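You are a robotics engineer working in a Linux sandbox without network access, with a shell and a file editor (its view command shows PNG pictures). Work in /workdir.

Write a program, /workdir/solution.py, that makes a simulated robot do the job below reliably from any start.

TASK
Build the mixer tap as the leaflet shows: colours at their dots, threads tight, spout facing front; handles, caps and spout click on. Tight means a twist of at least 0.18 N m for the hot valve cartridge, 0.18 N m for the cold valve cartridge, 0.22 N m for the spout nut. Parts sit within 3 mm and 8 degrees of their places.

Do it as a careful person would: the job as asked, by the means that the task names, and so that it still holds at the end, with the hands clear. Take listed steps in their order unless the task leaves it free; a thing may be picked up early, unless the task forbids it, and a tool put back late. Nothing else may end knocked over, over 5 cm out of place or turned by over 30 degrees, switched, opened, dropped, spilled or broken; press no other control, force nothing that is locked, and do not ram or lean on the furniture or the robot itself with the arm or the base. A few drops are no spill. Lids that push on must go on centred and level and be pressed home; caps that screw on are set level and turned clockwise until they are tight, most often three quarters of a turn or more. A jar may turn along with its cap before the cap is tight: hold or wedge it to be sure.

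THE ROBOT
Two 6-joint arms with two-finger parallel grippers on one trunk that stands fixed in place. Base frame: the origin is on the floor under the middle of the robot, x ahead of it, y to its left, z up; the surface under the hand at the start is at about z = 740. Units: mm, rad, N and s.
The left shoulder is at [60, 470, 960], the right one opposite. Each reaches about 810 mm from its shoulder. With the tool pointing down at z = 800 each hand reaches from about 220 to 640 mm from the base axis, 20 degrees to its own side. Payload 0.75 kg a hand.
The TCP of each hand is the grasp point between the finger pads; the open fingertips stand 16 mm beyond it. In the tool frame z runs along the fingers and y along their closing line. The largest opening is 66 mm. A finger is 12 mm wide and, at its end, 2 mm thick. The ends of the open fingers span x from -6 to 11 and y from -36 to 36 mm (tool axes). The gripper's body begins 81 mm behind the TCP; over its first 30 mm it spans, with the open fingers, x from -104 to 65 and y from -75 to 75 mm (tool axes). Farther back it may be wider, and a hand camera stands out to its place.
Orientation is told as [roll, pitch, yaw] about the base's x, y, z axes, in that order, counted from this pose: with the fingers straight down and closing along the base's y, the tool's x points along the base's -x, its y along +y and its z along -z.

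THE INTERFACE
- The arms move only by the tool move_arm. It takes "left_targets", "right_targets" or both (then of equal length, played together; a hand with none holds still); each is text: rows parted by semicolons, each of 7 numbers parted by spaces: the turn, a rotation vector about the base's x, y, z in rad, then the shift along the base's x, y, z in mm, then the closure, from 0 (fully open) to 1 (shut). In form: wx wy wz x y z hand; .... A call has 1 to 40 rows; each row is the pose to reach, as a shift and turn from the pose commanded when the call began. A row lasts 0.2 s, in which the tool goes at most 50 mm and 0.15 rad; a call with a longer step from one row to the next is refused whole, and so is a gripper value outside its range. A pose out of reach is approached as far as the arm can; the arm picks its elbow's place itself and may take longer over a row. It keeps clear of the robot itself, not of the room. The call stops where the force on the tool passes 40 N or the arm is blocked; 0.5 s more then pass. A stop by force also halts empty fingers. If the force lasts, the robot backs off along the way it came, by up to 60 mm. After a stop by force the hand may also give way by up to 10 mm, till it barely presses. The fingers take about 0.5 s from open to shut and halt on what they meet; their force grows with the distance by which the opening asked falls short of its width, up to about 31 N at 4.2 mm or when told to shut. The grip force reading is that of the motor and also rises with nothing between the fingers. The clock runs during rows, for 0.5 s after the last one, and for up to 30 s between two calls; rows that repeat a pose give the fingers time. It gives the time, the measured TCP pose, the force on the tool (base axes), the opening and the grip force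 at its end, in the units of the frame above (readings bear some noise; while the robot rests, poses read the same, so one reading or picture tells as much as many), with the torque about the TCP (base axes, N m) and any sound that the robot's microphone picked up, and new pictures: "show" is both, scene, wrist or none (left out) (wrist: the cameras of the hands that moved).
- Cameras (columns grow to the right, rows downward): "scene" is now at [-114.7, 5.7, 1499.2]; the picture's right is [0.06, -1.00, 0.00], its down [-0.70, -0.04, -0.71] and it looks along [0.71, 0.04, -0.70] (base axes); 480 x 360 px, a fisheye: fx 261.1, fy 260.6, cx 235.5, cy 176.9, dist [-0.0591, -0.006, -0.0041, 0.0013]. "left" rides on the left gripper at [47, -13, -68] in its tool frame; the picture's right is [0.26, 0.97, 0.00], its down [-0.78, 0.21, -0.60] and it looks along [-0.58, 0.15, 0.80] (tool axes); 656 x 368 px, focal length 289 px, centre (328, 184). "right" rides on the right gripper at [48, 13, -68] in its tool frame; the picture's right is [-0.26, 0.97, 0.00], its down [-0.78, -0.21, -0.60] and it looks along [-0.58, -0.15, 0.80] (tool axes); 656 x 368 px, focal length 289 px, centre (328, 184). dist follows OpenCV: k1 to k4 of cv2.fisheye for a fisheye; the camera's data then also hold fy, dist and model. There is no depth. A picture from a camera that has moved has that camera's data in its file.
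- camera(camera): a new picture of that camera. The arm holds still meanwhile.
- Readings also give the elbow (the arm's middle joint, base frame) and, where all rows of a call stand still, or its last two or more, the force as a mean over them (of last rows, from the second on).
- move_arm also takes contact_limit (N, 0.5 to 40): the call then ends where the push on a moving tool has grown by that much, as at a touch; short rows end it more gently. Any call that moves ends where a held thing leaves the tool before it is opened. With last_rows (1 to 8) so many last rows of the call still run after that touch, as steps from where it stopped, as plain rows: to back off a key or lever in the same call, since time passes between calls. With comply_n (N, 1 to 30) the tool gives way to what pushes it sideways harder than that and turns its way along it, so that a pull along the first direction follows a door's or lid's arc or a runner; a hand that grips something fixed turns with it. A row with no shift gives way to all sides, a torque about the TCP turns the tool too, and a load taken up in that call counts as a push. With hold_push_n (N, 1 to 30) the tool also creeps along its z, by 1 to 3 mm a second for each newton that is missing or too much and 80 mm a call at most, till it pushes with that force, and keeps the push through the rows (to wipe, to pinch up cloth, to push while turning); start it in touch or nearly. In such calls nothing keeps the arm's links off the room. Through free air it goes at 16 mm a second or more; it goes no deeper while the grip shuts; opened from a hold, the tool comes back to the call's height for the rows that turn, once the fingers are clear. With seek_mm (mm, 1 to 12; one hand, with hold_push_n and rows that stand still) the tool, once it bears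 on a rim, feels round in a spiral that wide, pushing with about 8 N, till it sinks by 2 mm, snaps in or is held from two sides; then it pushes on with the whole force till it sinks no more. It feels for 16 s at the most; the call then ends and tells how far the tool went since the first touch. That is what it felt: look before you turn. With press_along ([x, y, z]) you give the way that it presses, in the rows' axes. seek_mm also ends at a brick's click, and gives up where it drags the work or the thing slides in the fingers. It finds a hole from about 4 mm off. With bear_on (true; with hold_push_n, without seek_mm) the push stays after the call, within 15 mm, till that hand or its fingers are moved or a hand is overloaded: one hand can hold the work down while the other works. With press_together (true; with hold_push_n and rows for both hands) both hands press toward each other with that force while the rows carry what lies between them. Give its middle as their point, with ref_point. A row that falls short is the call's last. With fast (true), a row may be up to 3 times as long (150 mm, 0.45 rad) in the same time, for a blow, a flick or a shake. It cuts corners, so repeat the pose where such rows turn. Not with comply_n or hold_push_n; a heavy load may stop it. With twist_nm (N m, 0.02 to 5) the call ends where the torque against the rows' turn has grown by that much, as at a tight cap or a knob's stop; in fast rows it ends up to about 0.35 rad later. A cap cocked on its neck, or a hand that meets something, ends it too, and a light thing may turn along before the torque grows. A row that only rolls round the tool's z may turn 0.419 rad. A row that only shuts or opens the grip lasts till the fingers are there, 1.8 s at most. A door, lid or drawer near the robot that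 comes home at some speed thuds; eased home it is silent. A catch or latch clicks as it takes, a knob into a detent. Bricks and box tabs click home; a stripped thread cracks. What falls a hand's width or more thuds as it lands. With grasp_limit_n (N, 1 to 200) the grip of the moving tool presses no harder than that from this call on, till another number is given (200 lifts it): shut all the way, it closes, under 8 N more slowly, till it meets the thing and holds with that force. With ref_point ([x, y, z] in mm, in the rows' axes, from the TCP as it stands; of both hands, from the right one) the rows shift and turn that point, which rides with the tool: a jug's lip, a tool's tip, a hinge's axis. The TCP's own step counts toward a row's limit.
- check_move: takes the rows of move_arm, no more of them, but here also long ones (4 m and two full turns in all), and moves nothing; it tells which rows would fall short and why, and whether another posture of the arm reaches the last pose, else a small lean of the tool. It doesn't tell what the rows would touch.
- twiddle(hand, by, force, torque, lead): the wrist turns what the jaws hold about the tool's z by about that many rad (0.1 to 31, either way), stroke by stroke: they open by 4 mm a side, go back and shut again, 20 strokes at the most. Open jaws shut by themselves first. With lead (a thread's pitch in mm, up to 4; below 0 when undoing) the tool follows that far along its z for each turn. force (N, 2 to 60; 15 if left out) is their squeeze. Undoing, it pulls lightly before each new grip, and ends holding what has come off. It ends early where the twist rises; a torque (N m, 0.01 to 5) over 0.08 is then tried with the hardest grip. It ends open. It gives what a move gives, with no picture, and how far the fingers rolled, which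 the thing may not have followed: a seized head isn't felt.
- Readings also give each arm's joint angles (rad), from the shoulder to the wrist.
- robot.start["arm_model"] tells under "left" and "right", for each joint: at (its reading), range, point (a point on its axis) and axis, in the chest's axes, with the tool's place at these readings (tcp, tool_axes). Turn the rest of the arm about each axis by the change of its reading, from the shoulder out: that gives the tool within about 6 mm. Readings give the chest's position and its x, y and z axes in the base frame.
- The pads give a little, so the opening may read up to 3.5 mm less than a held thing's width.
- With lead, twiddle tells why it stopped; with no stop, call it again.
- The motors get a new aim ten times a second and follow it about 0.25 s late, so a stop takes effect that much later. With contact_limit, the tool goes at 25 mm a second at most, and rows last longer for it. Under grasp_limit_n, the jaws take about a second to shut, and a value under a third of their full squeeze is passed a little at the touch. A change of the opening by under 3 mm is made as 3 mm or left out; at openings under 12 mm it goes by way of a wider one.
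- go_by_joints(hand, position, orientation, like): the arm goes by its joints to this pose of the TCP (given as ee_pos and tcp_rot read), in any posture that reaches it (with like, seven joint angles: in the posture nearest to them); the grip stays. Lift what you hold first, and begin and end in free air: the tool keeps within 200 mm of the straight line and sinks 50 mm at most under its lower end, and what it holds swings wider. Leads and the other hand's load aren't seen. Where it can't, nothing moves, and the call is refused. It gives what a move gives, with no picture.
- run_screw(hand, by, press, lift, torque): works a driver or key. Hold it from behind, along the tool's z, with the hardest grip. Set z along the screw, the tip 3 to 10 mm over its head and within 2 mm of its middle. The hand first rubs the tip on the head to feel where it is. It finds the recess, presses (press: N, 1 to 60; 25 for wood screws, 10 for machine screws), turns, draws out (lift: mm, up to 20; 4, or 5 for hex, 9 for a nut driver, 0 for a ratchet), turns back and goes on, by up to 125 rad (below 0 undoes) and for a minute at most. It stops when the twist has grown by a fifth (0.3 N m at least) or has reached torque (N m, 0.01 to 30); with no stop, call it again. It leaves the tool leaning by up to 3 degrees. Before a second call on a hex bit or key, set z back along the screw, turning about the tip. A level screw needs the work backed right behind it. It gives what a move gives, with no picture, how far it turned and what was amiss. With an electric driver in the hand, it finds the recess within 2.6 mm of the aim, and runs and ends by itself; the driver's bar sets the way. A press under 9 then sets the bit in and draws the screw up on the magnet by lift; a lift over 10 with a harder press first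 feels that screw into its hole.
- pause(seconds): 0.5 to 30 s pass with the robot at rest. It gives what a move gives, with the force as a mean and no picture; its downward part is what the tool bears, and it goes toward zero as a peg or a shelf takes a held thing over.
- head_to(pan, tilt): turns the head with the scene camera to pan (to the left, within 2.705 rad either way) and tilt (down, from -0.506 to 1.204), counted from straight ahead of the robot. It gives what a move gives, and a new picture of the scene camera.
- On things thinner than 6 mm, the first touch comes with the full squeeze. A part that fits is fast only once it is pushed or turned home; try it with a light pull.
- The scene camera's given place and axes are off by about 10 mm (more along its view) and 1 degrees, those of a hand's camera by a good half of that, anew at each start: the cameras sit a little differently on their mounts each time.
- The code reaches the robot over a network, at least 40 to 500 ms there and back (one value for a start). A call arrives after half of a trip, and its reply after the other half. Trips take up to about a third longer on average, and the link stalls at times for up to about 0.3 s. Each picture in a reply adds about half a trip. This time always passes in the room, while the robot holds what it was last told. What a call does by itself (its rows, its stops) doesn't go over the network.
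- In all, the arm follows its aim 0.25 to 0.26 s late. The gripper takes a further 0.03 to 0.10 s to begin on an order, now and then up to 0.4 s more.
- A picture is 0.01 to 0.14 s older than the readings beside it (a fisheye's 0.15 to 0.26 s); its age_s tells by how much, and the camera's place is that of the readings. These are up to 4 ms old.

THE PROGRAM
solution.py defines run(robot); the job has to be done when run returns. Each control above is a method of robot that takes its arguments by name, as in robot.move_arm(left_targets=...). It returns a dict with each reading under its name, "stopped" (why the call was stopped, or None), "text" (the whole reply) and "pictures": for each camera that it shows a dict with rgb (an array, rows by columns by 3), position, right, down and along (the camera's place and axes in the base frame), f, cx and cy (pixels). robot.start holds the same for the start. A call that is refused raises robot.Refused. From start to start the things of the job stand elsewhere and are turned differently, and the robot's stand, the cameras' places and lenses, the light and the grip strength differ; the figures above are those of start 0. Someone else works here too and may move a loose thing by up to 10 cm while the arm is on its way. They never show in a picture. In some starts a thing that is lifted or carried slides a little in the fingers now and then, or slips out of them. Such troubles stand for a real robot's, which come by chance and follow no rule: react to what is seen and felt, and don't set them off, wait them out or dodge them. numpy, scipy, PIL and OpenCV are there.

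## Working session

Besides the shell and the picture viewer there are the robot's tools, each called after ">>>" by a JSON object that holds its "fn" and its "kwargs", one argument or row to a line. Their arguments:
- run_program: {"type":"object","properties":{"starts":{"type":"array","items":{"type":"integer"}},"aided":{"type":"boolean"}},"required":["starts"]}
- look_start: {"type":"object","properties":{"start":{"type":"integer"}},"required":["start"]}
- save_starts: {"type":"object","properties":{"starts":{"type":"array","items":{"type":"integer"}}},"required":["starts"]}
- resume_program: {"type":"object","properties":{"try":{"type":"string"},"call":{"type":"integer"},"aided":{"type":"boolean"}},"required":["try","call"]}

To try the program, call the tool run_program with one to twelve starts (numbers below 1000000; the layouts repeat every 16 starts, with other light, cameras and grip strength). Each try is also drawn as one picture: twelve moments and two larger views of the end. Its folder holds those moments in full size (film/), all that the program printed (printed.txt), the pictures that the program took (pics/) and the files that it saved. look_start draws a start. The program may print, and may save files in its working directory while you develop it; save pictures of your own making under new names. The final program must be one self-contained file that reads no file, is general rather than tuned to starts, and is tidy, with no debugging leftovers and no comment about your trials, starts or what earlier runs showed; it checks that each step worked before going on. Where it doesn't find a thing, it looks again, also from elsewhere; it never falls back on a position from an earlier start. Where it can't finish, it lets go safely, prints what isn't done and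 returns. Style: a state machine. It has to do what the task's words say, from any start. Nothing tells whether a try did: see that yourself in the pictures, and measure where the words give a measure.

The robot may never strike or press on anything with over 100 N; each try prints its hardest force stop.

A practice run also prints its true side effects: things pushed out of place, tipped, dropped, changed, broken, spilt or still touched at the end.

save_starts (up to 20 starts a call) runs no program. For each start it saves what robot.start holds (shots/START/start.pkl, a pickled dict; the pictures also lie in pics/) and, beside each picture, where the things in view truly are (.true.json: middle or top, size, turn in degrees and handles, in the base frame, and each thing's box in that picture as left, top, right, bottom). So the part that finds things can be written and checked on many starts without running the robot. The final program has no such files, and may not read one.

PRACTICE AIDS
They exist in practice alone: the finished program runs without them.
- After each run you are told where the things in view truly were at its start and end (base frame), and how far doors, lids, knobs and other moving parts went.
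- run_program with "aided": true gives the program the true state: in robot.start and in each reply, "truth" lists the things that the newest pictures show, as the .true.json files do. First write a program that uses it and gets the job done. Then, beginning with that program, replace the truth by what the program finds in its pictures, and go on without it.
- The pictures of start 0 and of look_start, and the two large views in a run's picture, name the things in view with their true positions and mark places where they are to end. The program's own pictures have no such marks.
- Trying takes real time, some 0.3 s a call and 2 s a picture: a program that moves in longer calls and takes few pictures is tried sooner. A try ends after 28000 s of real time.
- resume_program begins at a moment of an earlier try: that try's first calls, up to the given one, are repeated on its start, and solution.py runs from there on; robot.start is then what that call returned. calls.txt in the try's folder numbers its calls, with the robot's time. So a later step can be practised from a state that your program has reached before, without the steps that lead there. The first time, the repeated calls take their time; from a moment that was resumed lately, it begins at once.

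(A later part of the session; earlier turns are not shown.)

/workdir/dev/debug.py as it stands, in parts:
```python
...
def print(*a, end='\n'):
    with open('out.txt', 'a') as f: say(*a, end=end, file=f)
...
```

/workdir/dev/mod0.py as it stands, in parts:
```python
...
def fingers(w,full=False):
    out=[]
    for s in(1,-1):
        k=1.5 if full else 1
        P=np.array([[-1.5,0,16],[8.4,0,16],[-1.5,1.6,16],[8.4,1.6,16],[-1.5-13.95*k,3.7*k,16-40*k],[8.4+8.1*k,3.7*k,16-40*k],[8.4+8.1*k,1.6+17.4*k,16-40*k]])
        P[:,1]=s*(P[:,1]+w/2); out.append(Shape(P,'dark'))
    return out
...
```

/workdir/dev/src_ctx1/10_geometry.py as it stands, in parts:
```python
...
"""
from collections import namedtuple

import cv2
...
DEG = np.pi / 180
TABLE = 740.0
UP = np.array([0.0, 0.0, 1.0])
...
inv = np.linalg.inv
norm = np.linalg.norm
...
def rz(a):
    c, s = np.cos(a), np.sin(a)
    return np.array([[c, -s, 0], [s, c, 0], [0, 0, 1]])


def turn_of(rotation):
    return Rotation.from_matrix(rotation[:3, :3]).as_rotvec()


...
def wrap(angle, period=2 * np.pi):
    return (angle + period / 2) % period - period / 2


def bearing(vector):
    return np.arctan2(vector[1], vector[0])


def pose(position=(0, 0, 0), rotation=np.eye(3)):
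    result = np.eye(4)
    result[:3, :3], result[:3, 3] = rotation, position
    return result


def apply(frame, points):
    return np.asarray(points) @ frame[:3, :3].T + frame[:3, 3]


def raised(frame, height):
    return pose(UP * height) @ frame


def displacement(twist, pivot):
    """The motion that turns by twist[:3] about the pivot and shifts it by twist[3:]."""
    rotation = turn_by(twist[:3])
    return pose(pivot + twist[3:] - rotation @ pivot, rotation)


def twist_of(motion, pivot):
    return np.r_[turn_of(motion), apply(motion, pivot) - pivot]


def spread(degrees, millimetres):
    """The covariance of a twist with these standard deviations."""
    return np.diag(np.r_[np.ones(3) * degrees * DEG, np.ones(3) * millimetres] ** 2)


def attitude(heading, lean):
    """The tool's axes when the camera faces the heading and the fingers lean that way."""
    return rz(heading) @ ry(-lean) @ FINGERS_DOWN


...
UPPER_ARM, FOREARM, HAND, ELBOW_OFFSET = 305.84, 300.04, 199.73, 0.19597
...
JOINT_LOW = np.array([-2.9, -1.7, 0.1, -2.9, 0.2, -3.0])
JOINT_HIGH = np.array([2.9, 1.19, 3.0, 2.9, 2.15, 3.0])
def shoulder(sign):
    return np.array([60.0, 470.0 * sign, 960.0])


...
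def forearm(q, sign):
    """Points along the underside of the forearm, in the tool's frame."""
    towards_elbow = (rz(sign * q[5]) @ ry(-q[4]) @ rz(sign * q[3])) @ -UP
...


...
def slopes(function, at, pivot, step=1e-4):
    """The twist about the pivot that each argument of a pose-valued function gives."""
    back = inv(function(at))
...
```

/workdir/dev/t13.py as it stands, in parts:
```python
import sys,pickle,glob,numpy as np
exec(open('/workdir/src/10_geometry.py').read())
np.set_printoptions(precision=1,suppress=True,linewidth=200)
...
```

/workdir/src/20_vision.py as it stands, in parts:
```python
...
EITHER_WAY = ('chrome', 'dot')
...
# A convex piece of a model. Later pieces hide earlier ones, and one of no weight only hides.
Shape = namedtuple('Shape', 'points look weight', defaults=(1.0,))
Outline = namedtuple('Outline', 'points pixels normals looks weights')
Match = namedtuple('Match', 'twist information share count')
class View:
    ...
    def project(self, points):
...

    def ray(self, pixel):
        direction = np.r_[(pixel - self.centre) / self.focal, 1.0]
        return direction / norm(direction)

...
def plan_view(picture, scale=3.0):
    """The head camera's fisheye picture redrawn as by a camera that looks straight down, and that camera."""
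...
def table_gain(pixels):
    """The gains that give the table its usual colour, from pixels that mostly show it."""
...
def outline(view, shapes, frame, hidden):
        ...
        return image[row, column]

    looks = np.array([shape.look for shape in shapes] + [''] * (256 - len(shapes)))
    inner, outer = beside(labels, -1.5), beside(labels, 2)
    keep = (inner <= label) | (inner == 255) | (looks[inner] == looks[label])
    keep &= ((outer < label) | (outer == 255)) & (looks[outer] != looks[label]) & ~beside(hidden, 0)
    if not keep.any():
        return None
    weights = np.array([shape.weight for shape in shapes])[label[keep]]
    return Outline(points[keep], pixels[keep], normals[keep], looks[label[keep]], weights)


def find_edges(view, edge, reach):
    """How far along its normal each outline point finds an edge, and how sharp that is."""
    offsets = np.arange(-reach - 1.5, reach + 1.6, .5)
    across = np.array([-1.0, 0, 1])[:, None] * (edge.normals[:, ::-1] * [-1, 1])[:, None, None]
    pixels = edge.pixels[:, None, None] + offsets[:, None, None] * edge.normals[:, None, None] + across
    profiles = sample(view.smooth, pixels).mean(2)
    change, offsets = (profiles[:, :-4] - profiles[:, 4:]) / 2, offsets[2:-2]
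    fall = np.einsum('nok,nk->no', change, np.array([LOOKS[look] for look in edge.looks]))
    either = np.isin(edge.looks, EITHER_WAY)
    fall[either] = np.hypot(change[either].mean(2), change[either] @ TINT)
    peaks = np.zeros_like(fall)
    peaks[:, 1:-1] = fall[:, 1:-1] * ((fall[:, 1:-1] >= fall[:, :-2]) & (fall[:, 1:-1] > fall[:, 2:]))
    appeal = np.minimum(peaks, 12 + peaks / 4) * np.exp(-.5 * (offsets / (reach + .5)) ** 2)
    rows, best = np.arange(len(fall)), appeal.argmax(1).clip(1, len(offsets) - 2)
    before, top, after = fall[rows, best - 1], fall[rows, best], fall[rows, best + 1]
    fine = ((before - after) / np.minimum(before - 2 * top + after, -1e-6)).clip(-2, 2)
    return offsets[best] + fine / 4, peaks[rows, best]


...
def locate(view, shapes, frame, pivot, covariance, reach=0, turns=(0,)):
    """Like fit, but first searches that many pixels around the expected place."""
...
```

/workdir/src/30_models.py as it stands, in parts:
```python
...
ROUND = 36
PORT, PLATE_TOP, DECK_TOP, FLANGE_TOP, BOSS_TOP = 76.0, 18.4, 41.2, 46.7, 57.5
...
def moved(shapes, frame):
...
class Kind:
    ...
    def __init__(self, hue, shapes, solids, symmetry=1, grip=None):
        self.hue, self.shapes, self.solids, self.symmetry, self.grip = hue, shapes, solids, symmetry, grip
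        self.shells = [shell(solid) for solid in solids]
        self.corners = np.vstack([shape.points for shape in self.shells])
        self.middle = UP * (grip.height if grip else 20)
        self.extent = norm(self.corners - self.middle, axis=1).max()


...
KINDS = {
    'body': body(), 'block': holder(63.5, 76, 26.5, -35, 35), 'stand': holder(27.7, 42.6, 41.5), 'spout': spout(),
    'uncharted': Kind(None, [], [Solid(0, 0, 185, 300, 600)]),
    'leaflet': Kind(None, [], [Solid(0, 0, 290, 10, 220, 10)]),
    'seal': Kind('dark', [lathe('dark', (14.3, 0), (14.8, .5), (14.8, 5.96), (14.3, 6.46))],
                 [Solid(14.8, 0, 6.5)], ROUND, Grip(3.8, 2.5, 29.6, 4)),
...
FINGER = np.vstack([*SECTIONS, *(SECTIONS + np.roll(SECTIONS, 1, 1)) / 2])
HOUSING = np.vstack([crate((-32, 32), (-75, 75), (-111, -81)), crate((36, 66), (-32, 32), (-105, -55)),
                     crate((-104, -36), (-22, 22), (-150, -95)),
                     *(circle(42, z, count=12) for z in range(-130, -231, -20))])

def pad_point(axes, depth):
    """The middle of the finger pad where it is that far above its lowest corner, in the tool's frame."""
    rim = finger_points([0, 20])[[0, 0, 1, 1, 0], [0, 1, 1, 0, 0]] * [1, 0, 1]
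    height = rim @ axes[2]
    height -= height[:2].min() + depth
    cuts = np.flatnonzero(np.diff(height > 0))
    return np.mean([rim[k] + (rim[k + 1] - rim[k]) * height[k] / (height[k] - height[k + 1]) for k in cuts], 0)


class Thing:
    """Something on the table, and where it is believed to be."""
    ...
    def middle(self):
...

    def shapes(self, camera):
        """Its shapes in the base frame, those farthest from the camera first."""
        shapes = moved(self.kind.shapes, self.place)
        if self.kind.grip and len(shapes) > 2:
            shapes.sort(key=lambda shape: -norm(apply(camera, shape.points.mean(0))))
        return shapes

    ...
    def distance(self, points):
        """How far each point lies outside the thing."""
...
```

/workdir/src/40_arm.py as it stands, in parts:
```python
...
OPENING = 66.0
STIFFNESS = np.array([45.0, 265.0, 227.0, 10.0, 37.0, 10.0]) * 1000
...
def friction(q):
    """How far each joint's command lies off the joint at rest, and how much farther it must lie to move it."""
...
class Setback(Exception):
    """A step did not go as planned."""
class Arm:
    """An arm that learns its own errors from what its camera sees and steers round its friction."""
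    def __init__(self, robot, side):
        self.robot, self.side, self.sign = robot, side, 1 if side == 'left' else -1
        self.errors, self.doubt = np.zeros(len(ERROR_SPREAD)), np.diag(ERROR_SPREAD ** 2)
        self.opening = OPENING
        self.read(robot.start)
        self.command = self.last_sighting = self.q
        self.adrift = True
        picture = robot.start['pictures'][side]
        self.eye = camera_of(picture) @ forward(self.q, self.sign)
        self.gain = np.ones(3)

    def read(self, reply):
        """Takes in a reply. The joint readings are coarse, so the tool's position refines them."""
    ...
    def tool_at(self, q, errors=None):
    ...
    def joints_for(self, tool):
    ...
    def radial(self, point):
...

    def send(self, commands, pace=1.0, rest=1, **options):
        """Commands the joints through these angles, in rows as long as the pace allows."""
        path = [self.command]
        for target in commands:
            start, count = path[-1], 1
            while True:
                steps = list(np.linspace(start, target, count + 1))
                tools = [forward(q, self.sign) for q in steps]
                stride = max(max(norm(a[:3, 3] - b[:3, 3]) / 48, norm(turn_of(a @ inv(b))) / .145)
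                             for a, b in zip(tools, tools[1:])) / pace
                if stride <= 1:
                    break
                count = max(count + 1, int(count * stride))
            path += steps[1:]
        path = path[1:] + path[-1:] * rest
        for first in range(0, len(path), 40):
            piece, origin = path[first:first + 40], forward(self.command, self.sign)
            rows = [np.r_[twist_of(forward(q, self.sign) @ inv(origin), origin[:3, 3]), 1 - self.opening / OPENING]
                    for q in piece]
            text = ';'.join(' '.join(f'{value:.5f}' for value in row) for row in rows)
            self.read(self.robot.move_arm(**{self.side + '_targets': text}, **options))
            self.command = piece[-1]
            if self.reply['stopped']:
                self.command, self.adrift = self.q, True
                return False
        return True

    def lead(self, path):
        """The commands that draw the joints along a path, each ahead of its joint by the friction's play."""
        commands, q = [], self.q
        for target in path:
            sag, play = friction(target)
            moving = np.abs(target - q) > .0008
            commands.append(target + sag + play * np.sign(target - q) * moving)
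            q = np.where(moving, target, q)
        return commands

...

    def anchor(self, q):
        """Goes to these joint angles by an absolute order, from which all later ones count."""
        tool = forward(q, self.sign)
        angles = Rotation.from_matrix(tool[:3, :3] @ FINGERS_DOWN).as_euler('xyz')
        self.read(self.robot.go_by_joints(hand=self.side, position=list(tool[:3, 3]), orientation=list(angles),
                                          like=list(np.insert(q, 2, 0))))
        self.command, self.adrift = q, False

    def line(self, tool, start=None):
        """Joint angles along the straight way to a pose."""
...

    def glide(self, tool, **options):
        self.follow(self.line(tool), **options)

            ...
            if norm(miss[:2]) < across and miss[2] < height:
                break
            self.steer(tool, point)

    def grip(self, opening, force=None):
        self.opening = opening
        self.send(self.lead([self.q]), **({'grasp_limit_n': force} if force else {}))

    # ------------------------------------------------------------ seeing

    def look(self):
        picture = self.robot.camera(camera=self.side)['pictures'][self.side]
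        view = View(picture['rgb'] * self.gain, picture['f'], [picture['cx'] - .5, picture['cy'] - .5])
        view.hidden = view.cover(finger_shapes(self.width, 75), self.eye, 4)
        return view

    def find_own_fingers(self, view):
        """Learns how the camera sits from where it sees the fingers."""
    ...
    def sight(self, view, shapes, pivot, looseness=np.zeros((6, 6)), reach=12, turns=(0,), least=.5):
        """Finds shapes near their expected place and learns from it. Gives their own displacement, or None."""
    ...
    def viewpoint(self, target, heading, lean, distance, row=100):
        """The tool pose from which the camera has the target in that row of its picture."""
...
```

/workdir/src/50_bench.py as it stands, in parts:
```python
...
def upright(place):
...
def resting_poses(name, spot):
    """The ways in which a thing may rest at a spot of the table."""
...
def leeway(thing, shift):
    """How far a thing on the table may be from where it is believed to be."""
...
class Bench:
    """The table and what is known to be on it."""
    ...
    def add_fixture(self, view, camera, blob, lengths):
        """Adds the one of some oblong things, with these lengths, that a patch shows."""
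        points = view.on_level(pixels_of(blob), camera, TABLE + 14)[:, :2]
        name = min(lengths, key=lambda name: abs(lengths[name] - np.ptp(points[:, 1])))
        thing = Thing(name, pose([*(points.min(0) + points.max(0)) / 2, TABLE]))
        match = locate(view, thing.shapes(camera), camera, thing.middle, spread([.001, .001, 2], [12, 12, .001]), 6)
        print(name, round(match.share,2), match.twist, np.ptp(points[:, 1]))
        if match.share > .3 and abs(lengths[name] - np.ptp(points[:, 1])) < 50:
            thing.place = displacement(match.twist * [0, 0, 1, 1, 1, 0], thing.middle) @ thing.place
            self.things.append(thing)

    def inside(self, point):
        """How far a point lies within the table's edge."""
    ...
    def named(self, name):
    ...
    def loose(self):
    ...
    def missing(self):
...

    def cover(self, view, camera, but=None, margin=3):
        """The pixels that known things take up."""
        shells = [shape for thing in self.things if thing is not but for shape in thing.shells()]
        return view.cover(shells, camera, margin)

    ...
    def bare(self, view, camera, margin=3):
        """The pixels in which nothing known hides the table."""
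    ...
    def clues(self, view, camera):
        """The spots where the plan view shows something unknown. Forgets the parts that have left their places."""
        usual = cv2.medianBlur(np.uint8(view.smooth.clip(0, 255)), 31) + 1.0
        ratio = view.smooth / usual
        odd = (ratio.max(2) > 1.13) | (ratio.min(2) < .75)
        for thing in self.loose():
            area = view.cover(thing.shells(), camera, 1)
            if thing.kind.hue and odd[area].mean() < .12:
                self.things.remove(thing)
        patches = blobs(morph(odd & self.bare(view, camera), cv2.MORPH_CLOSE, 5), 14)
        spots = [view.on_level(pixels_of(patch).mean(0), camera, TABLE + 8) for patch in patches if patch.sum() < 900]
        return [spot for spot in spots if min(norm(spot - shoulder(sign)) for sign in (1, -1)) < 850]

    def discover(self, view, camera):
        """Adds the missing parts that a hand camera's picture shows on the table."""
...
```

View /workdir/pics/m.png

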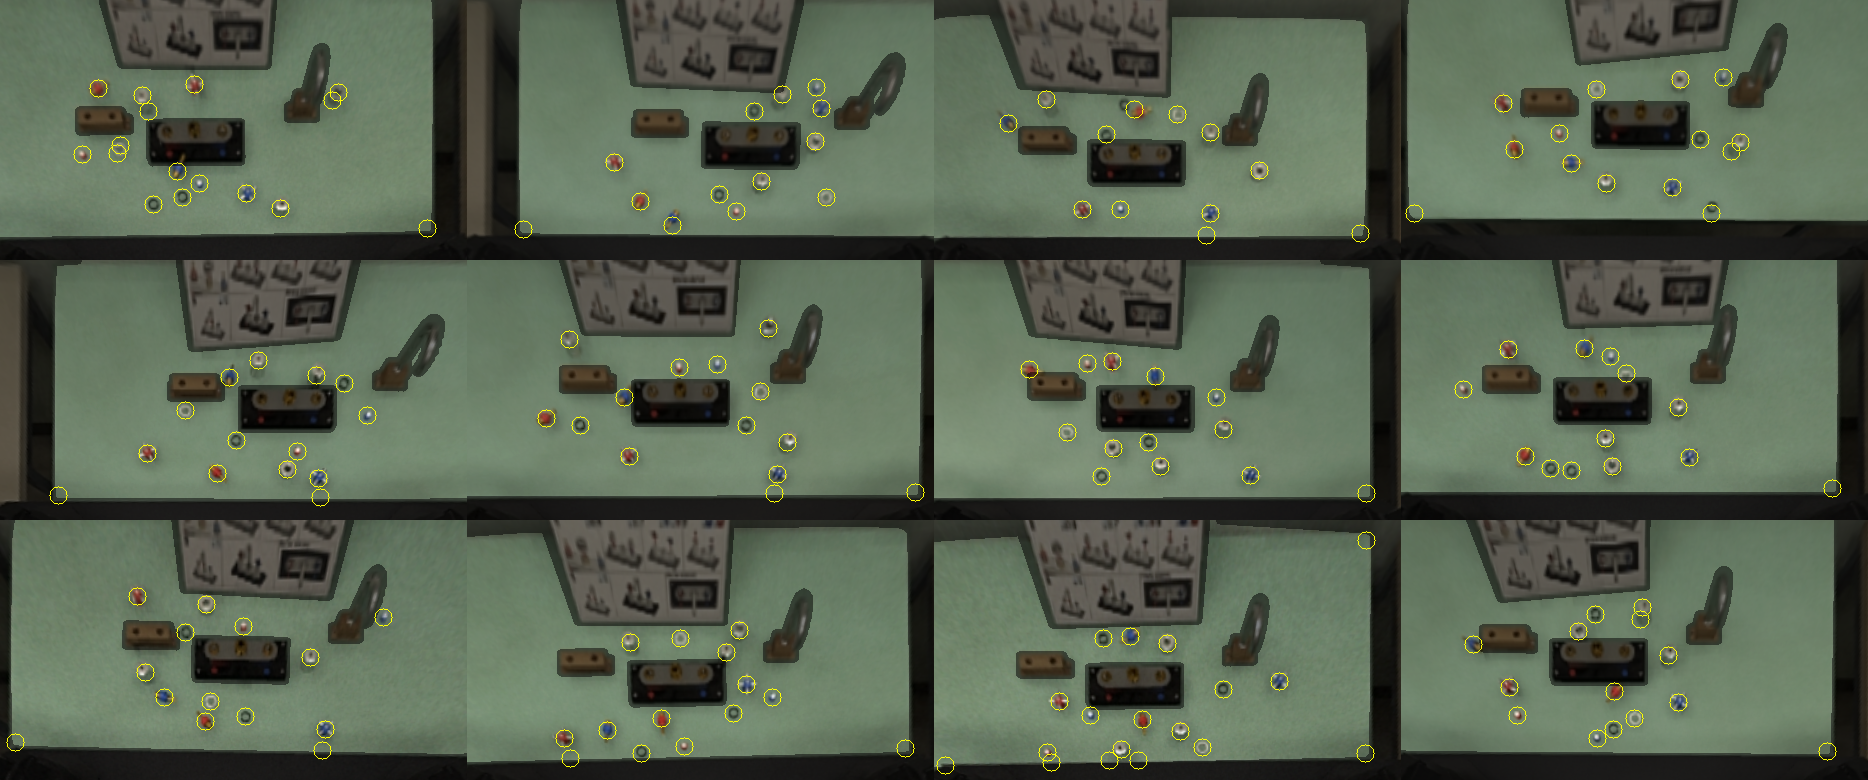

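```bash
cd /workdir; python3 - <<'E'
p='/workdir/src/50_bench.py'; s=open(p).read()
s=s.replace('''        print(name, round(match.share,2), match.twist, np.ptp(points[:, 1]))
''','')
s=s.replace('''        return [spot for spot in spots if min(norm(spot - shoulder(sign)) for sign in (1, -1)) < 850]''','''        return [spot for spot in spots if self.inside(spot) > 20 and spot[0] < 800 and abs(spot[1]) < 620]''')
open(p,'w').write(s)

p='/workdir/src/20_vision.py'; s=open(p).read()
s=s.replace("""Shape = namedtuple('Shape', 'points look weight', defaults=(1.0,))
Outline = namedtuple('Outline', 'points pixels normals looks weights')""","""# The edges of a piece that is in doubt may run from light to dark either way.
Shape = namedtuple('Shape', 'points look weight doubt', defaults=(1.0, False))
Outline = namedtuple('Outline', 'points pixels normals looks weights doubts')""")
s=s.replace("""    weights = np.array([shape.weight for shape in shapes])[label[keep]]
    return Outline(points[keep], pixels[keep], normals[keep], looks[label[keep]], weights)""","""    weights, doubts = np.array([(shape.weight, shape.doubt) for shape in shapes])[label[keep]].T
    return Outline(points[keep], pixels[keep], normals[keep], looks[label[keep]], weights, doubts > 0)""")
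s=s.replace("either = np.isin(edge.looks, EITHER_WAY)","either = edge.doubts | np.isin(edge.looks, EITHER_WAY)")
open(p,'w').write(s)

p='/workdir/src/30_models.py'; s=open(p).read()
s=s.replace('''    def shapes(self, camera):
        """Its shapes in the base frame, those farthest from the camera first."""
        shapes = moved(self.kind.shapes, self.place)''','''    def shapes(self, camera, doubt=False):
        """Its shapes where it is, those farthest from the camera first."""
        shapes = [shape._replace(doubt=doubt) for shape in moved(self.kind.shapes, self.place)]''')
open(p,'w').write(s)

p='/workdir/src/40_arm.py'; s=open(p).read()
a=s.index('    def lead(self, path):'); b=s.index('    def anchor(')
s=s[:a]+'''    def lead(self, path, torque):
        """The commands that draw the joints along a path, each ahead of its joint by the friction's play."""
        commands, q = [], self.q
        for target in path:
            sag, play = friction(target)
            moving = np.abs(target - q) > .0008
            way = np.where(moving, np.sign(target - q), np.tanh(torque / 500))
            commands.append(target + sag + play * way + torque / STIFFNESS)
            q = np.where(moving, target, q)
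        return commands

    def follow(self, path, pace=1.0):
        """Goes along a path of joint angles through free air."""
        self.send(self.lead(path, np.zeros(6)), pace)
        if np.abs(self.q - path[-1]).max() > .08:
            self.adrift = True
            raise Setback(f'the {self.side} arm fell short')

'''+s[b:]
s=s.replace('''                self.command, self.adrift = self.q, True
                return False
        return True
''','''                self.command, self.adrift = self.q, True
                raise Setback(f"the {self.side} arm was stopped: {self.reply['stopped']}")
''')
s=s.replace("def send(self, commands, pace=1.0, rest=1, **options):","def send(self, commands, pace=1.0, **options):").replace("path = path[1:] + path[-1:] * rest","path = path[1:] + path[-1:]")
a=s.index('    def glide('); b=s.index('    # ------------------------------------------------------------ seeing')
s=s[:a]+'''    def glide(self, tool, pace=.4):
        self.follow(self.line(tool), pace)

    def fine(self, q, twist, pivot):
        """The change of the shoulder's and the wrist's joints that best gives a twist, above all its shift."""
        weights, used, change = np.r_[10, 10, 10, 1, 1, 1.0], [1, 3, 4, 5], np.zeros(6)
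        lever = slopes(self.tool_at, q, pivot) * weights[:, None]
        change[used] = np.linalg.lstsq(lever[:, used], twist * weights, rcond=None)[0]
        return np.clip(change, -.08, .08)

    def steer(self, tool, point):
        """A small exact move: the shoulder lowers a point of the tool, and the wrist keeps it over its place."""
        miss = twist_of(tool @ inv(self.tool), apply(self.tool, point))
        miss[5] = min(miss[5], 0)
        change = self.fine(self.q, miss, apply(tool, point))
        command = self.lead([self.q + change], np.zeros(6))[0]
        if change[1] > .0008:
            command[1] = max(command[1] - .002, self.command[1] + change[1])
        else:
            command[1] = min(self.command[1], self.q[1] + friction(self.q)[0][1] + .012)
        self.send([command], .1)

    def miss(self, tool, point):
        return apply(self.tool, point) - apply(tool, point)

    def come(self, tool, point, slack=.6):
        """Lowers a point of the tool onto its place. The waist and the elbow, which stick most, arrive first."""
        q = self.joints_for(tool)
        self.glide(self.tool_at(q + self.fine(q, np.r_[0, 0, 0, 12 * UP], apply(tool, point))))
        self.steer(raised(tool, 4), point)
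        for _ in range(5):
            miss = self.miss(tool, point)
            if norm(miss[:2]) < slack and miss[2] < slack:
                return
            self.steer(tool, point)
        if norm(self.miss(tool, point)) > 3:
            raise Setback(f'the {self.side} hand did not get to its place')

    def bear(self, tools, point, force, pace=.1):
        """Goes through some poses while a point of the tool presses down with a force."""
        path = [self.joints_for(tool) for tool in tools]
        self.send(self.lead(path, -force * slopes(self.tool_at, path[-1], apply(tools[-1], point))[5]), pace)

    def relax(self, **options):
        self.send([self.q + friction(self.q)[0]], .3, **options)

    def close(self, grip):
        self.opening = 0
        self.relax(grasp_limit_n=grip.force)

    def release(self, opening):
        """Takes the strain out of the arm and then opens the fingers."""
        self.relax()
        self.opening = opening
        self.relax()

    @property
    def twist(self):
        """The torque in N m that the hand exerts about the upright, from how far its last joint lags."""
        return abs((self.command - self.q)[5] * STIFFNESS[5] / 1000 / self.tool[2, 2])

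'''+s[b:]
open(p,'w').write(s)
E
cat > src/60_planner.py <<'E'
# ---------------------------------------------------------------- choosing arms, grips and ways

LEANS = np.arange(-80, 81, 10) * DEG
NOTCH = 10 * DEG
NO_LOAD = np.zeros((0, 3))

Choice = namedtuple('Choice', 'cost tool', defaults=(np.inf, None))
Move = namedtuple('Move', 'cost arm thing pick put target', defaults=(np.inf,) + (None,) * 5)
Stroke = namedtuple('Stroke', 'cost arm lean turns', defaults=(np.inf, None, 0, ()))


def cheapest(options, nothing):
    return min([nothing, *options], key=lambda option: option.cost)


def grasp(kind, place, turn, lean):
    """The tool pose that holds a part, turned about the part's axis and leaning against it."""
    axes = place[:3, :3] @ attitude(turn, lean)
    return pose(apply(place, kind.middle) - axes @ pad_point(axes, kind.grip.depth if upright(place) else 6), axes)


def backed(tool):
    """The pose from which the camera sees what the fingers are about to take or have just let go."""
    return raised(tool @ pose(-38 * UP), 12)


def yaw_between(kind, place, target):
    """The turn about its axis that takes a part from the target to a place, and the share that is no symmetry."""
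    axes = target[:3, :3].T @ place[:3, :3]
    turn = np.arctan2(axes[1, 0] - axes[0, 1], axes[0, 0] + axes[1, 1])
    return turn, 0.0 if kind.symmetry == ROUND else wrap(turn, 2 * np.pi / kind.symmetry)


def seated(held, target, like):
    """The tool pose that has the held part at the target, turned as nearly as may be like another pose."""
    turn, excess = yaw_between(held.kind, like @ held.place, target)
    return target @ pose(rotation=rz(turn - excess)) @ inv(held.place)


class Planner:
    """Weighs the poses of an arm by its reach and by how clear it stays of a set of things."""

    def __init__(self, things):
        self.things = things

    def gaps(self, points, limit):
        """The gaps between some points and each thing that comes within a limit of them."""
        gaps = [limit]
        for thing in self.things:
            near = points[((points - thing.middle) ** 2).sum(1) < (thing.kind.extent + limit) ** 2]
            if len(near):
                gaps.append(thing.distance(near).min())
        return np.minimum(gaps, limit)

    def clearance(self, arm, q, opening, load=NO_LOAD):
        """The least gap that the gripper, the forearm and what is held leave."""
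        points = apply(arm.tool_at(q), np.vstack([HOUSING, forearm(q, arm.sign), fingers(opening), load]))
        return min(self.gaps(points, 25).min(), points[:len(HOUSING), 2].min() - TABLE)

    @staticmethod
    def strain(arm, tool):
        """The cost of a pose for the arm itself: a stretched elbow and a straight wrist steer badly."""
        if norm(tool[:3, 3] - HAND * tool[:3, 2] - shoulder(arm.sign)) > 650:
            return np.inf
        q = arm.joints_for(tool)
        bend = q[2] - ELBOW_OFFSET
        if bend < .3 or (q < JOINT_LOW + .06).any() or (q > JOINT_HIGH - .06).any():
            return np.inf
        return 8 * max(0, .9 - bend) ** 2 + 15 * max(0, .6 - q[4]) ** 2 + .1 * q[3] ** 2 + .03 * q[5] ** 2

    def effort(self, arm, tool):
        """The cost of working in a pose: a leaning hand gives way, most of all when it leans aside."""
        leaning = tool[:3, 2] @ rz(arm.radial(tool[:3, 3]))
        return self.strain(arm, tool) + 1.5 * leaning[0] ** 2 + 4 * leaning[1] ** 2

    def crowding(self, arm, tool, part):
        """The cost of how near to other things the open hand comes on its way to a part."""
        opening = part.kind.opening
        bulk = apply(tool, np.vstack([HOUSING, forearm(arm.joints_for(tool), arm.sign)]))
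        tips = apply(tool, fingers(opening))
        wide, narrow = np.r_[self.gaps(bulk, 20), min(bulk[:, 2].min() - TABLE, 20)], self.gaps(tips, 9)
        if min(wide.min() - 5, narrow.min() - 1.5, part.distance(bulk).min() - 3, part.distance(tips).min() - 2) < 0:
            return np.inf
        away = Planner(self.things + [part])
        for height in 0, 45, 90:
            if away.clearance(arm, arm.joints_for(raised(backed(tool), height)), opening) < 4:
                return np.inf
        return 8 * ((1 - wide / 20) ** 2).sum() + 8 * ((1 - narrow / 9) ** 2).sum() + self.strain(arm, backed(tool)) / 4

    @staticmethod
    def best(tools, floors, surcharge):
        """The cheapest of some poses, whose costs are their floors and a surcharge that is slow to reckon."""
        choice = Choice()
        for index in np.argsort(floors):
            if floors[index] >= choice.cost:
                break
            choice = cheapest([Choice(floors[index] + surcharge(tools[index]), tools[index])], choice)
        return choice

    def vantage(self, arm, target, distance, swing=0.0):
        """A pose from which the camera sees the target from about above, swung that far from straight ahead."""
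        tools, floors = [], []
        for turn in range(-40, 41, 20):
            for lean in range(-10, 51, 10):
                tools.append(arm.viewpoint(target, arm.radial(target) + swing + turn * DEG, lean * DEG, distance))
                floors.append(self.strain(arm, tools[-1]) + 2 * (turn / 40) ** 2 + (lean / 20) ** 2)
        return self.best(tools, floors, lambda tool: 0 if self.clearance(arm, arm.joints_for(tool), OPENING) > 20 else np.inf)

    def holds(self, arm, name, place, shunned=()):
        """The best tool pose for each way of holding a part at a place."""
        part, found = Thing(name, place), {}
        period = 2 * np.pi / part.kind.symmetry
        for lean in LEANS:
            if not upright(place):
                groups = [[bearing(-place[2, :3] * np.sign(lean))]] if abs(lean) > 25 * DEG else []
            else:
                firsts = [period / 2] if part.kind.symmetry == 4 else np.arange(0, period - 1e-6, NOTCH)
                groups = [first + period * np.arange(part.kind.symmetry) for first in firsts]
            for turns in groups:
                tools = [grasp(part.kind, place, turn, lean) for turn in turns]
                floors = [self.effort(arm, tool) + 1.5 * sum(norm(turn_of(tool @ inv(other))) < .3 for other in shunned)
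                          for tool in tools]
                choice = self.best(tools, floors, lambda tool: self.crowding(arm, tool, part))
                if choice.tool is not None:
                    found[arm, round(lean / NOTCH), round(turns[0] / NOTCH + .01) % round(period / NOTCH)] = choice
        return found

    def move(self, arms, thing, target, spots, shunned):
        """The cheapest move of a part to the target, or else to a spot from which it gets there more easily."""
        def holds(place):
            return {way: choice for arm in arms for way, choice in self.holds(arm, thing.name, place, shunned).items()}

        def join(picks, puts, place):
            return cheapest([Move(picks[way].cost + puts[way].cost, way[0], thing, picks[way].tool, puts[way].tool, place)
                             for way in picks if way in puts], Move())

        here, there = holds(thing.place), holds(target)
        best = join(here, there, target)
        for spot in spots:
            if best.cost < RELAY_COST + cheapest(here.values(), Choice()).cost + cheapest(there.values(), Choice()).cost:
                break
            for place in resting_poses(thing.name, spot):
                between = holds(place)
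                first = join(here, between, place)
                best = cheapest([first._replace(cost=first.cost + join(between, there, target).cost + RELAY_COST)], best)
        return best

    def stroke(self, arms, part):
        """The arm, the lean and the clockwise run of turns with which to screw a part in."""
        turns, strokes = -NOTCH * np.arange(36), []
        for arm in arms:
            for lean in LEANS[2:-2]:
                tools = [grasp(part.kind, part.place, turn, lean) for turn in turns]
                costs = [self.effort(arm, tool) for tool in tools]
                costs = np.tile([cost + self.crowding(arm, tool, part) if cost < 6 else np.inf
                                 for cost, tool in zip(costs, tools)], 2)
                for first in range(36):
                    for count in range(2, 19, 2):
                        run = costs[first:first + count + 1]
                        strokes.append(Stroke(run.mean() + run.max() / 2 + 20 / count, arm, lean,
                                              turns[first] - NOTCH * np.arange(count + 1)))
        return cheapest(strokes, Stroke())

    def way(self, arm, goal, load=NO_LOAD):
        """Joint angles along a way to a pose: up, across at the least height that keeps clear, and down."""
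        start, ways = arm.tool, []
        low = max(start[2, 3], goal[2, 3])
        for height in low + np.array([0, 25, 50, 80, 120, 170, 230]):
            up = arm.line(raised(start, height - start[2, 3]))
            down = arm.line(raised(goal, height - goal[2, 3]), goal)[::-1] + [arm.joints_for(goal)]
            across = list(np.linspace(up[-1], down[0], 3 + int(np.abs(down[0] - up[-1]).max() / .04)))
            gap = min(self.clearance(arm, q, max(arm.opening, arm.width), load) for q in across)
            sag = min(arm.tool_at(q)[2, 3] for q in across) - min(height, TABLE + 45)
            ways.append((min(gap, 20 + sag), up + down))
            if ways[-1][0] >= 18:
                break
        gap, path = max(ways, key=lambda way: way[0])
        if gap < 4:
            raise Setback(f'the {arm.side} arm has no clear way')
        return path
E
python3 - <<'E'
p='/workdir/src/60_planner.py'; s=open(p).read()
s=s.replace("NO_LOAD = np","RELAY_COST = 3.0\nNO_LOAD = np"); open(p,'w').write(s)
p='/workdir/src/30_models.py'; s=open(p).read()
s=s.replace('''def pad_point(''','''def fingers(opening):
    finger = FINGER + [0, opening / 2, 0]
    return np.vstack([finger, finger * [1, -1, 1]])


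def pad_point(''')
s=s.replace('''        self.extent = norm''','''        self.opening = grip.width + 14 if grip else None
        self.extent = norm''')
open(p,'w').write(s)
p='/workdir/src/50_bench.py'; s=open(p).read()
s=s.replace('''    def cover(self, view, camera, but''','''    def free_spots(self, but=None):
        """Spots of the table that are well clear of everything, those that both arms reach best first."""
        grid = np.dstack([*np.mgrid[240:640:20, -400:401:20], np.full((20, 41), TABLE)]).reshape(-1, 3)
        room = np.min([thing.distance(grid + 5 * UP) for thing in self.things if thing is not but], 0)
        room = np.minimum(room, [self.inside(spot) + 10 for spot in grid])
        reach = np.max([norm(grid - shoulder(sign), axis=1) for sign in (1, -1)], 0)
        spots = []
        for spot in grid[np.argsort(reach + 5 * (75 - room).clip(0) + 1000 * (room < 45))]:
            if len(spots) < 4 and all(norm(spot - other) > 70 for other in spots):
                spots.append(spot)
        return spots

    def cover(self, view, camera, but''')
open(p,'w').write(s)
E
cat > src/70_job.py <<'E'
# ---------------------------------------------------------------- the job

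# Heights of a part's foot: where it is clear of the tap, where it must be in line, where it rests, where it is home.
Step = namedtuple('Step', 'name y clear entry rest home')
SCREWED = {'red cartridge': .18, 'blue cartridge': .18, 'nut': .22}
CLICKED = ('handle', 'cap', 'spout')
THREAD_TURN = 18.7
ATTEMPTS = 8


def leaflet_steps(hot):
    ports = {'red': hot, 'blue': -hot}.items()
    return [*(Step('seal', y, 49.4, 49.4, FLANGE_TOP, FLANGE_TOP) for _, y in ports),
            *(Step(colour + ' cartridge', y, 53.2, 49.4, 43.3, 38.3) for colour, y in ports),
            Step('gland ring', 0, 60.2, 60.2, BOSS_TOP, BOSS_TOP),
            Step('nut', 0, 63.3, 63.3, 53.8, 47.8),
            *(Step('shroud', y, 99.3, 66.6, 41.5, 41.5) for _, y in ports),
            *(Step(colour + ' handle', y, 99.3, 99.3, 86.3, 86.3) for colour, y in ports),
            *(Step(colour + ' cap', y, 115.5, 115.5, 110, 110) for colour, y in ports),
            Step('spout', 0, 68.2, 68.2, 38.5, 38.5)]


State = Enum('State', 'BEGIN SURVEY CHOOSE FETCH CARRY INSERT LAY_DOWN SCREW INSPECT RECOVER FINISH END')


class Job:
    """The state machine. Each state is a method that does its work and names the next state."""

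    def __init__(self, robot):
        self.robot = robot
        self.arms = [Arm(robot, 'left'), Arm(robot, 'right')]
        self.bench = None
        self.steps = leaflet_steps(PORT)
        self.arm = self.move = self.held = self.as_seen = None
        self.shunned, self.setbacks = [], 0

    def run(self, state=State.BEGIN):
        while state != State.END:
            try:
                state = getattr(self, state.name.lower())()
            except (Setback, self.robot.Refused) as setback:
                print(f'{state.name}: {setback}')
                self.setbacks += 1
                state = State.END if state == State.FINISH else State.RECOVER

    # ------------------------------------------------------------ the states

    def begin(self):
        for arm in self.arms:
            arm.anchor(arm.joints_for(park_pose(arm)))
        self.bench = Bench(*self.overview())
        self.steps = leaflet_steps(self.bench.hot)
        for arm in self.arms:
            self.calibrate(arm)
        return State.SURVEY

    def survey(self):
        """Finds the parts that are missing: the head camera gives clues, and the hand cameras follow them up."""
        self.use(None)
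        bench = self.bench
        clues = bench.clues(*self.overview())
        for swing in np.array([0, 45, -45]) * DEG:
            for spot in sorted(clues, key=lambda spot: -spot[1]):
                if bench.missing() and all(norm((thing.middle - spot)[:2]) > 30 for thing in bench.loose()):
                    self.scout(spot, swing)
            if not swing:
                clues += [apply(bench.body.place, [x, y, 0]) for x in (-90, 90) for y in (-130, 0, 130)]
        if not [thing for thing in bench.loose() if thing.name == self.step.name]:
            raise Setback(f'the {self.step.name} was not found')
        return State.CHOOSE

    def choose(self):
        parts = [thing for thing in self.bench.loose() if thing.name == self.step.name]
        if not parts:
            return State.SURVEY
        moves = [self.planner(part).move(self.arms, part, self.seat(self.step.rest), self.bench.free_spots(part),
                                         self.shunned) for part in parts]
        self.move = cheapest(moves, Move())
        if not self.move.arm:
            raise Setback(f'neither hand can get the {self.step.name} to its place')
        return State.FETCH

    def fetch(self):
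        _, arm, part, pick, _, _ = self.move
        self.use(arm)
        arm.opening = part.kind.opening
        self.travel(backed(pick))
        shift = self.see_part(arm.look(), part)
        if shift is None:
            self.bench.things.remove(part)
            raise Setback(f'the {part.name} is not where it was')
        if norm(apply(shift, part.middle) - part.middle) > 6 or norm(turn_of(shift)) > 12 * DEG:
            return State.CHOOSE
        pick = shift @ pick
        arm.come(pick, apply(inv(pick), part.middle))
        held = Thing(part.name, inv(arm.tool) @ part.place)
        held.place[1, 3] -= held.middle[1]
        arm.close(part.kind.grip)
        if abs(arm.width + 1.5 - part.kind.grip.width) > 4.5:
            raise Setback(f'the fingers did not close well on the {part.name}')
        self.held, self.as_seen = held, self.see_held(arm.look(), held)
        self.bench.things.remove(part)
        arm.glide(raised(arm.tool, 35))
        return State.CARRY if self.move.target[2, 3] > TABLE + 30 else State.LAY_DOWN

    def carry(self):
        self.travel(seated(self.held, self.seat(self.step.clear + 20), self.move.put))
        view = self.arm.look()
        self.mind_slide(view)
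        if not self.see_body(view):
            raise Setback("the tap's body was not seen")
        return State.INSERT

    def insert(self):
        arm, step, held = self.arm, self.step, self.held
        tool, foot = seated(held, self.seat(0), self.move.put), held.place[:3, 3]
        arm.come(raised(tool, step.entry + 2.5), foot, .4)
        height, force, clicks = arm.miss(tool, foot)[2], 0, step.name.endswith(CLICKED)
        for _ in range(3):
            if height > max(step.entry - 3, step.rest + .7):
                arm.steer(raised(tool, max(height - 4, step.rest - 1)), foot)
                height = arm.miss(tool, foot)[2]
        while force <= (32 if clicks else 0) and (clicks or height > step.rest + 1):
            arm.bear([raised(tool, height - 4)], foot, force)
            height, before = arm.miss(tool, foot)[2], height
            if 'snap' in arm.reply['text']:
                break
            force += 4 * (before - height < 1)
        self.let_go(self.seat(step.rest))
        return State.SCREW if step.name in SCREWED else State.INSPECT

    def lay_down(self):
        arm, held, target = self.arm, self.held, self.move.target
        self.travel(seated(held, raised(target, 30), self.move.put))
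        self.mind_slide(arm.look())
        arm.come(seated(held, raised(target, .5), self.move.put), held.middle, 1)
        self.let_go(target)
        return State.CHOOSE

    def screw(self):
        part, step = self.move.thing, self.step
        _, arm, lean, turns = self.planner(part).stroke(self.arms, part)
        if not arm:
            raise Setback(f'neither hand can turn the {part.name}')
        self.use(arm)
        arm.opening = part.kind.opening
        self.travel(backed(grasp(part.kind, part.place, turns[0], lean)))
        self.see_body(arm.look())
        turned, firm = 0.0, 0
        while firm < 2:
            if turned > 1.7 * THREAD_TURN:
                raise Setback(f'the {part.name} does not get tight')
            start = grasp(part.kind, part.place, turns[0], lean)
            point = apply(inv(start), part.middle)
            arm.come(start, point, 1.2)
            arm.close(part.kind.grip)
            low, last = arm.miss(start, point)[2], 0
            for last in range(2, len(turns), 2):
                turned += 2 * NOTCH
                part.place = self.seat(np.interp(turned, [0, THREAD_TURN], [step.rest, step.home]))
                tools = [raised(grasp(part.kind, part.place, turn, lean), low) for turn in turns[last - 1:last + 1]]
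                arm.bear(tools, point, 3 if turned < 7 else 0, 1)
                firm = firm + 1 if arm.twist > SCREWED[part.name] + .08 else 0
                if firm == 2:
                    break
            arm.release(part.kind.opening)
            if firm < 2:
                arm.follow([arm.joints_for(raised(grasp(part.kind, part.place, turn, lean), 8))
                            for turn in turns[last::-1]])
        part.place = self.seat(step.home)
        arm.glide(backed(arm.tool))
        return State.INSPECT

    def inspect(self):
        part, view = self.move.thing, self.arm.look()
        self.see_body(view)
        match = locate(view, part.shapes(self.arm.camera, True), self.arm.camera, part.middle,
                       spread([3, 3, 5], [1, 1, 3]))
        part.fitted = True
        self.steps.pop(0)
        self.shunned, self.setbacks = [], 0
        return State.CHOOSE if self.steps else State.FINISH

    def recover(self):
        return State.FINISH

    def finish(self):
        for step in self.steps:
            print(f'Not done: the {step.name}')
        self.use(None)
        return State.END

    # ------------------------------------------------------------ moving

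    @property
    def step(self):
        return self.steps[0]

    def seat(self, height):
        return self.bench.body.place @ pose([0, self.step.y, height])

    def planner(self, but=None):
        uncharted = [] if all(arm.calibrated for arm in self.arms) else [Thing('uncharted', pose([500, 0, TABLE]))]
        return Planner([thing for thing in self.bench.things if thing is not but] + uncharted)

    def use(self, arm):
        """Lets one arm work, with the other one out of its way."""
        if self.arm and self.arm is not arm:
            self.travel(park_pose(self.arm))
        self.arm = arm

    def travel(self, goal):
        load = apply(self.held.place, self.held.kind.corners) if self.held else NO_LOAD
        self.arm.follow(self.planner().way(self.arm, goal, load))

    def let_go(self, place):
        part = self.move.thing
        self.arm.release(part.kind.opening)
        part.place, self.held = place, None
        self.bench.things.append(part)
        self.arm.glide(backed(self.arm.tool))

    # ------------------------------------------------------------ looking

    def overview(self):
        return plan_view(self.robot.head_to(pan=0, tilt=.9)['pictures']['scene'])

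    def visit(self, arms, target, distance, swing):
        """Takes a picture of a place from about that distance."""
        for farther in 1, 1.15, 1.3, 1.5:
            choices = {arm: self.planner().vantage(arm, target, distance * farther, swing) for arm in arms}
            arm = min(arms, key=lambda arm: choices[arm].cost - 1.5 * (arm is self.arm))
            if choices[arm].tool is not None:
                self.use(arm)
                arm.opening = OPENING
                self.travel(choices[arm].tool)
                return arm.look()
        raise Setback('no hand can look at a place')

    def calibrate(self, arm):
        """Learns the camera's colours, its mount and the arm's errors from views of the tap's body."""
        body, fingers_seen = self.bench.body, False
        for swing in np.array([0, 35, -35, 15, -15]) * DEG:
            view = self.visit([arm], body.middle, 330, swing)
            arm.gain = arm.gain * table_gain(view.rgb[self.bench.bare(view, arm.camera)])
            fingers_seen = fingers_seen or arm.find_own_fingers(arm.look())
            if fingers_seen and self.see_body(arm.look(), reach=70, turns=np.arange(-9, 10, 3) * DEG):
                break
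        else:
            raise Setback(f'the {arm.side} camera did not find its fingers and the body')
        arm.calibrated = True
        for swing in np.array([45, -45]) * DEG:
            self.see_body(self.visit([arm], body.middle, 250, swing), reach=20)

    def scout(self, spot, swing):
        view = self.visit(self.arms, spot, 230, swing)
        self.see_body(view)
        for thing in self.bench.named('block') + self.bench.named('stand'):
            if view.shows(apply(self.arm.camera, thing.middle)):
                self.see_part(view, thing)
        self.bench.discover(view, self.arm.camera)

    def masked(self, view, but):
        """The view without the pixels in which other things, or what is held, may hide a thing."""
        view, camera = copy.copy(view), self.arm.camera
        others = [thing for thing in self.bench.things if thing is not but and
                  (but is self.bench.body or norm(apply(camera, thing.middle)) < norm(apply(camera, but.middle)))]
        shells = [shape for thing in others if thing is not self.bench.body for shape in thing.shells()]
        view.hidden = view.hidden | view.cover(shells, camera, 3)
        if self.held:
            view.hidden |= view.cover(self.held.shells(), self.arm.eye, 5)
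        return view

    def see_body(self, view, **search):
        body = self.bench.body
        return self.arm.sight(self.masked(view, body), body.shapes(self.arm.camera), body.middle, **search) is not None

    def see_part(self, view, part):
        """Finds a thing near its believed place, and gives the motion that takes that place to the true one."""
        self.see_body(view, reach=0)
        shift = self.arm.sight(self.masked(view, part), part.shapes(self.arm.camera), part.middle, leeway(part, 5), 24)
        if shift is not None:
            part.place = shift @ part.place
        return shift

    def see_held(self, view, like):
        """The held part as the picture shows it, in the tool's frame."""
        eye = self.arm.eye
        match = locate(view, like.shapes(eye, True), eye, like.middle, spread([1, 6, 1], [3, .3, 3]))
        return Thing(like.name, displacement(match.twist, like.middle) @ like.place)

    def mind_slide(self, view):
        seen = self.see_held(view, self.as_seen)
        slide = twist_of(seen.place @ inv(self.as_seen.place), self.as_seen.middle)
        if norm(slide[3:]) > 1 or norm(slide[:3]) > 3 * DEG:
            self.held.place, self.as_seen = displacement(slide, self.as_seen.middle) @ self.held.place, seen


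def park_pose(arm):
    return pose([170, 690 * arm.sign, 1080], attitude(1.1 * arm.sign, 0))


def run(robot):
    Job(robot).run()
E
python3 - <<'E'
p='/workdir/src/10_geometry.py'; s=open(p).read()
s=s.replace("from collections import namedtuple\n","import copy\nfrom collections import namedtuple\nfrom enum import Enum\n"); open(p,'w').write(s)
p='/workdir/src/40_arm.py'; s=open(p).read()
s=s.replace("        self.adrift = True\n        picture","        self.adrift, self.calibrated = True, False\n        picture"); open(p,'w').write(s)
p='/workdir/src/20_vision.py'; s=open(p).read()
s=s.replace('''    def ray(self, pixel):''','''    def shows(self, point):
        column, row = self.project(point).astype(int)
        return 0 < column < self.width and 0 < row < self.height and not self.hidden[row, column]

    def ray(self, pixel):''');open(p,'w').write(s)
E
cat > dev/t33.py <<'E'
exec(open('/workdir/dev/core.py').read())
NAME={'valve seal':'seal','chrome shroud':'shroud','nylon gland ring':'gland ring','spout nut':'nut','hot valve cartridge':'red cartridge','cold valve cartridge':'blue cartridge','hot cross handle':'red handle','cold cross handle':'blue handle','hot index cap':'red cap','cold index cap':'blue cap'}
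class R: pass
class U(pickle.Unpickler):
    def find_class(s,m,n):
        return globals()[n] if n in globals() and not m.startswith(('numpy','builtins')) else super().find_class(m,n)
for s in sys.argv[1:]:
    d=glob.glob(f'/workdir/runs/02[89]_start{s}')[-1]; job=U(open(glob.glob(d+'/state*.pkl')[0],'rb')).load()
    for t in job.bench.things: t.kind=KINDS[t.name]
    for a in job.arms: a.calibrated=True
    job.steps=leaflet_steps(76.); job.shunned=[]; print('==',s,job.bench.body.place[:2,3])
    def hl(T): z=T[:3,2]; h=bearing(np.cross(T[:3,1],UP)); return f'h{h/DEG:4.0f} l{np.arcsin(z@[np.cos(h),np.sin(h),0])/DEG:3.0f}'
    while job.steps:
        t0=time.time()
        if not [t for t in job.bench.loose() if t.name==job.step.name]: job.steps.pop(0); continue
        try: job.choose()
        except Setback as e: print(e); job.steps.pop(0); continue
        m=job.move; relay=m.target[2,3]<770
        print(f'{m.thing.name:15s} {m.arm.side:5s} {m.cost:5.1f} at {m.thing.middle[:2].round()} pick {hl(m.pick)} put {hl(m.put)}', ('RELAY',m.target[:2,3].round()) if relay else '', round(time.time()-t0,1))
        m.thing.place=m.target
        if relay: continue
        if m.thing.name in SCREWED:
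            t0=time.time(); k=job.planner(m.thing).stroke(job.arms,m.thing); print('      stroke',round(k.cost,1),k.arm and (k.arm.side,round(k.lean/DEG),round(k.turns[0]/DEG),round(k.turns[-1]/DEG)),round(time.time()-t0,1))
        m.thing.place=job.seat(job.step.home); m.thing.fitted=True; job.steps.pop(0)
E
python3 dev/t33.py 1 13
```

```text
== 1 [ 488.   -145.81]
seal            right   0.6 at [343. -53.] pick h  60 l 10 put h  40 l 10  2.2
seal            right   1.4 at [ 599. -161.] pick h-160 l-20 put h  80 l-20  1.3
red cartridge   left    2.3 at [314. 181.] pick h -27 l-41 put h -30 l 50  0.5
      stroke 2.3 ('right', 20, -260, -380) 1.0
blue cartridge  left    5.8 at [267.  84.] pick h -34 l  9 put h  36 l 10 ('RELAY', array([419.,  74.])) 2.5
blue cartridge  right   2.5 at [400.  60.] pick h  36 l 30 put h-130 l-60  0.4
      stroke 1.2 ('right', 0, -240, -420) 1.3
gland ring      right   0.5 at [ 334. -375.] pick h  20 l-10 put h 120 l-10  1.2
nut             right   0.0 at [ 493. -338.] pick h  20 l  0 put h  40 l  0  0.8
      stroke 1.2 ('right', 0, -230, -410) 1.0
shroud          right   0.2 at [ 369. -176.] pick h  70 l 10 put h  40 l 10  1.7
shroud          right   0.4 at [ 623. -236.] pick h  20 l 20 put h  50 l 20  0.6
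red handle      left    2.7 at [432. 257.] pick h-131 l 40 put h -45 l 40  0.1
blue handle     right   0.1 at [ 598. -357.] pick h  91 l -0 put h  45 l  0  0.2
red cap         right   2.6 at [ 291. -106.] pick h  90 l 10 put h  40 l 10  1.6
blue cap        right   2.5 at [ 666. -348.] pick h  10 l 20 put h  40 l 20  1.7
spout           right   0.5 at [ 578. -456.] pick h 160 l -0 put h 160 l  0  1.6
== 13 [548.18 -16.96]
seal            right   3.3 at [ 312. -230.] pick h  40 l-40 put h-140 l-40  3.6
seal            right   1.0 at [ 512. -194.] pick h   0 l 20 put h  40 l 20  0.8
red cartridge   left    2.8 at [474. 351.] pick h   3 l-33 put h -70 l 60  0.4
      stroke 3.1 ('left', 30, -350, -450) 0.7
blue cartridge  left    3.5 at [435. 185.] pick h -83 l-40 put h -30 l 50  2.3
      stroke 3.1 ('right', 30, -270, -370) 0.7
gland ring      left    2.3 at [655. 112.] pick h 140 l-30 put h 150 l-30  0.6
nut             right   2.3 at [ 665. -123.] pick h  50 l 40 put h  20 l 40  0.4
      stroke 7.2 ('right', 30, -310, -350) 0.5
shroud          left    0.6 at [374.  81.] pick h -90 l 20 put h -40 l 20  3.8
shroud          right   0.8 at [ 482. -297.] pick h -60 l 20 put h  40 l 20  0.8
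red handle      left    0.6 at [608. 387.] pick h -44 l 20 put h -45 l 20  0.1
blue handle     right   0.8 at [ 362. -110.] pick h-109 l 20 put h  45 l 20  0.1
red cap         left    2.8 at [526. 223.] pick h  10 l 20 put h -40 l 20  1.1
neither hand can get the blue cap to its place
spout           right   3.6 at [ 636. -327.] pick h  69 l 50 put h  70 l 50  1.1
```

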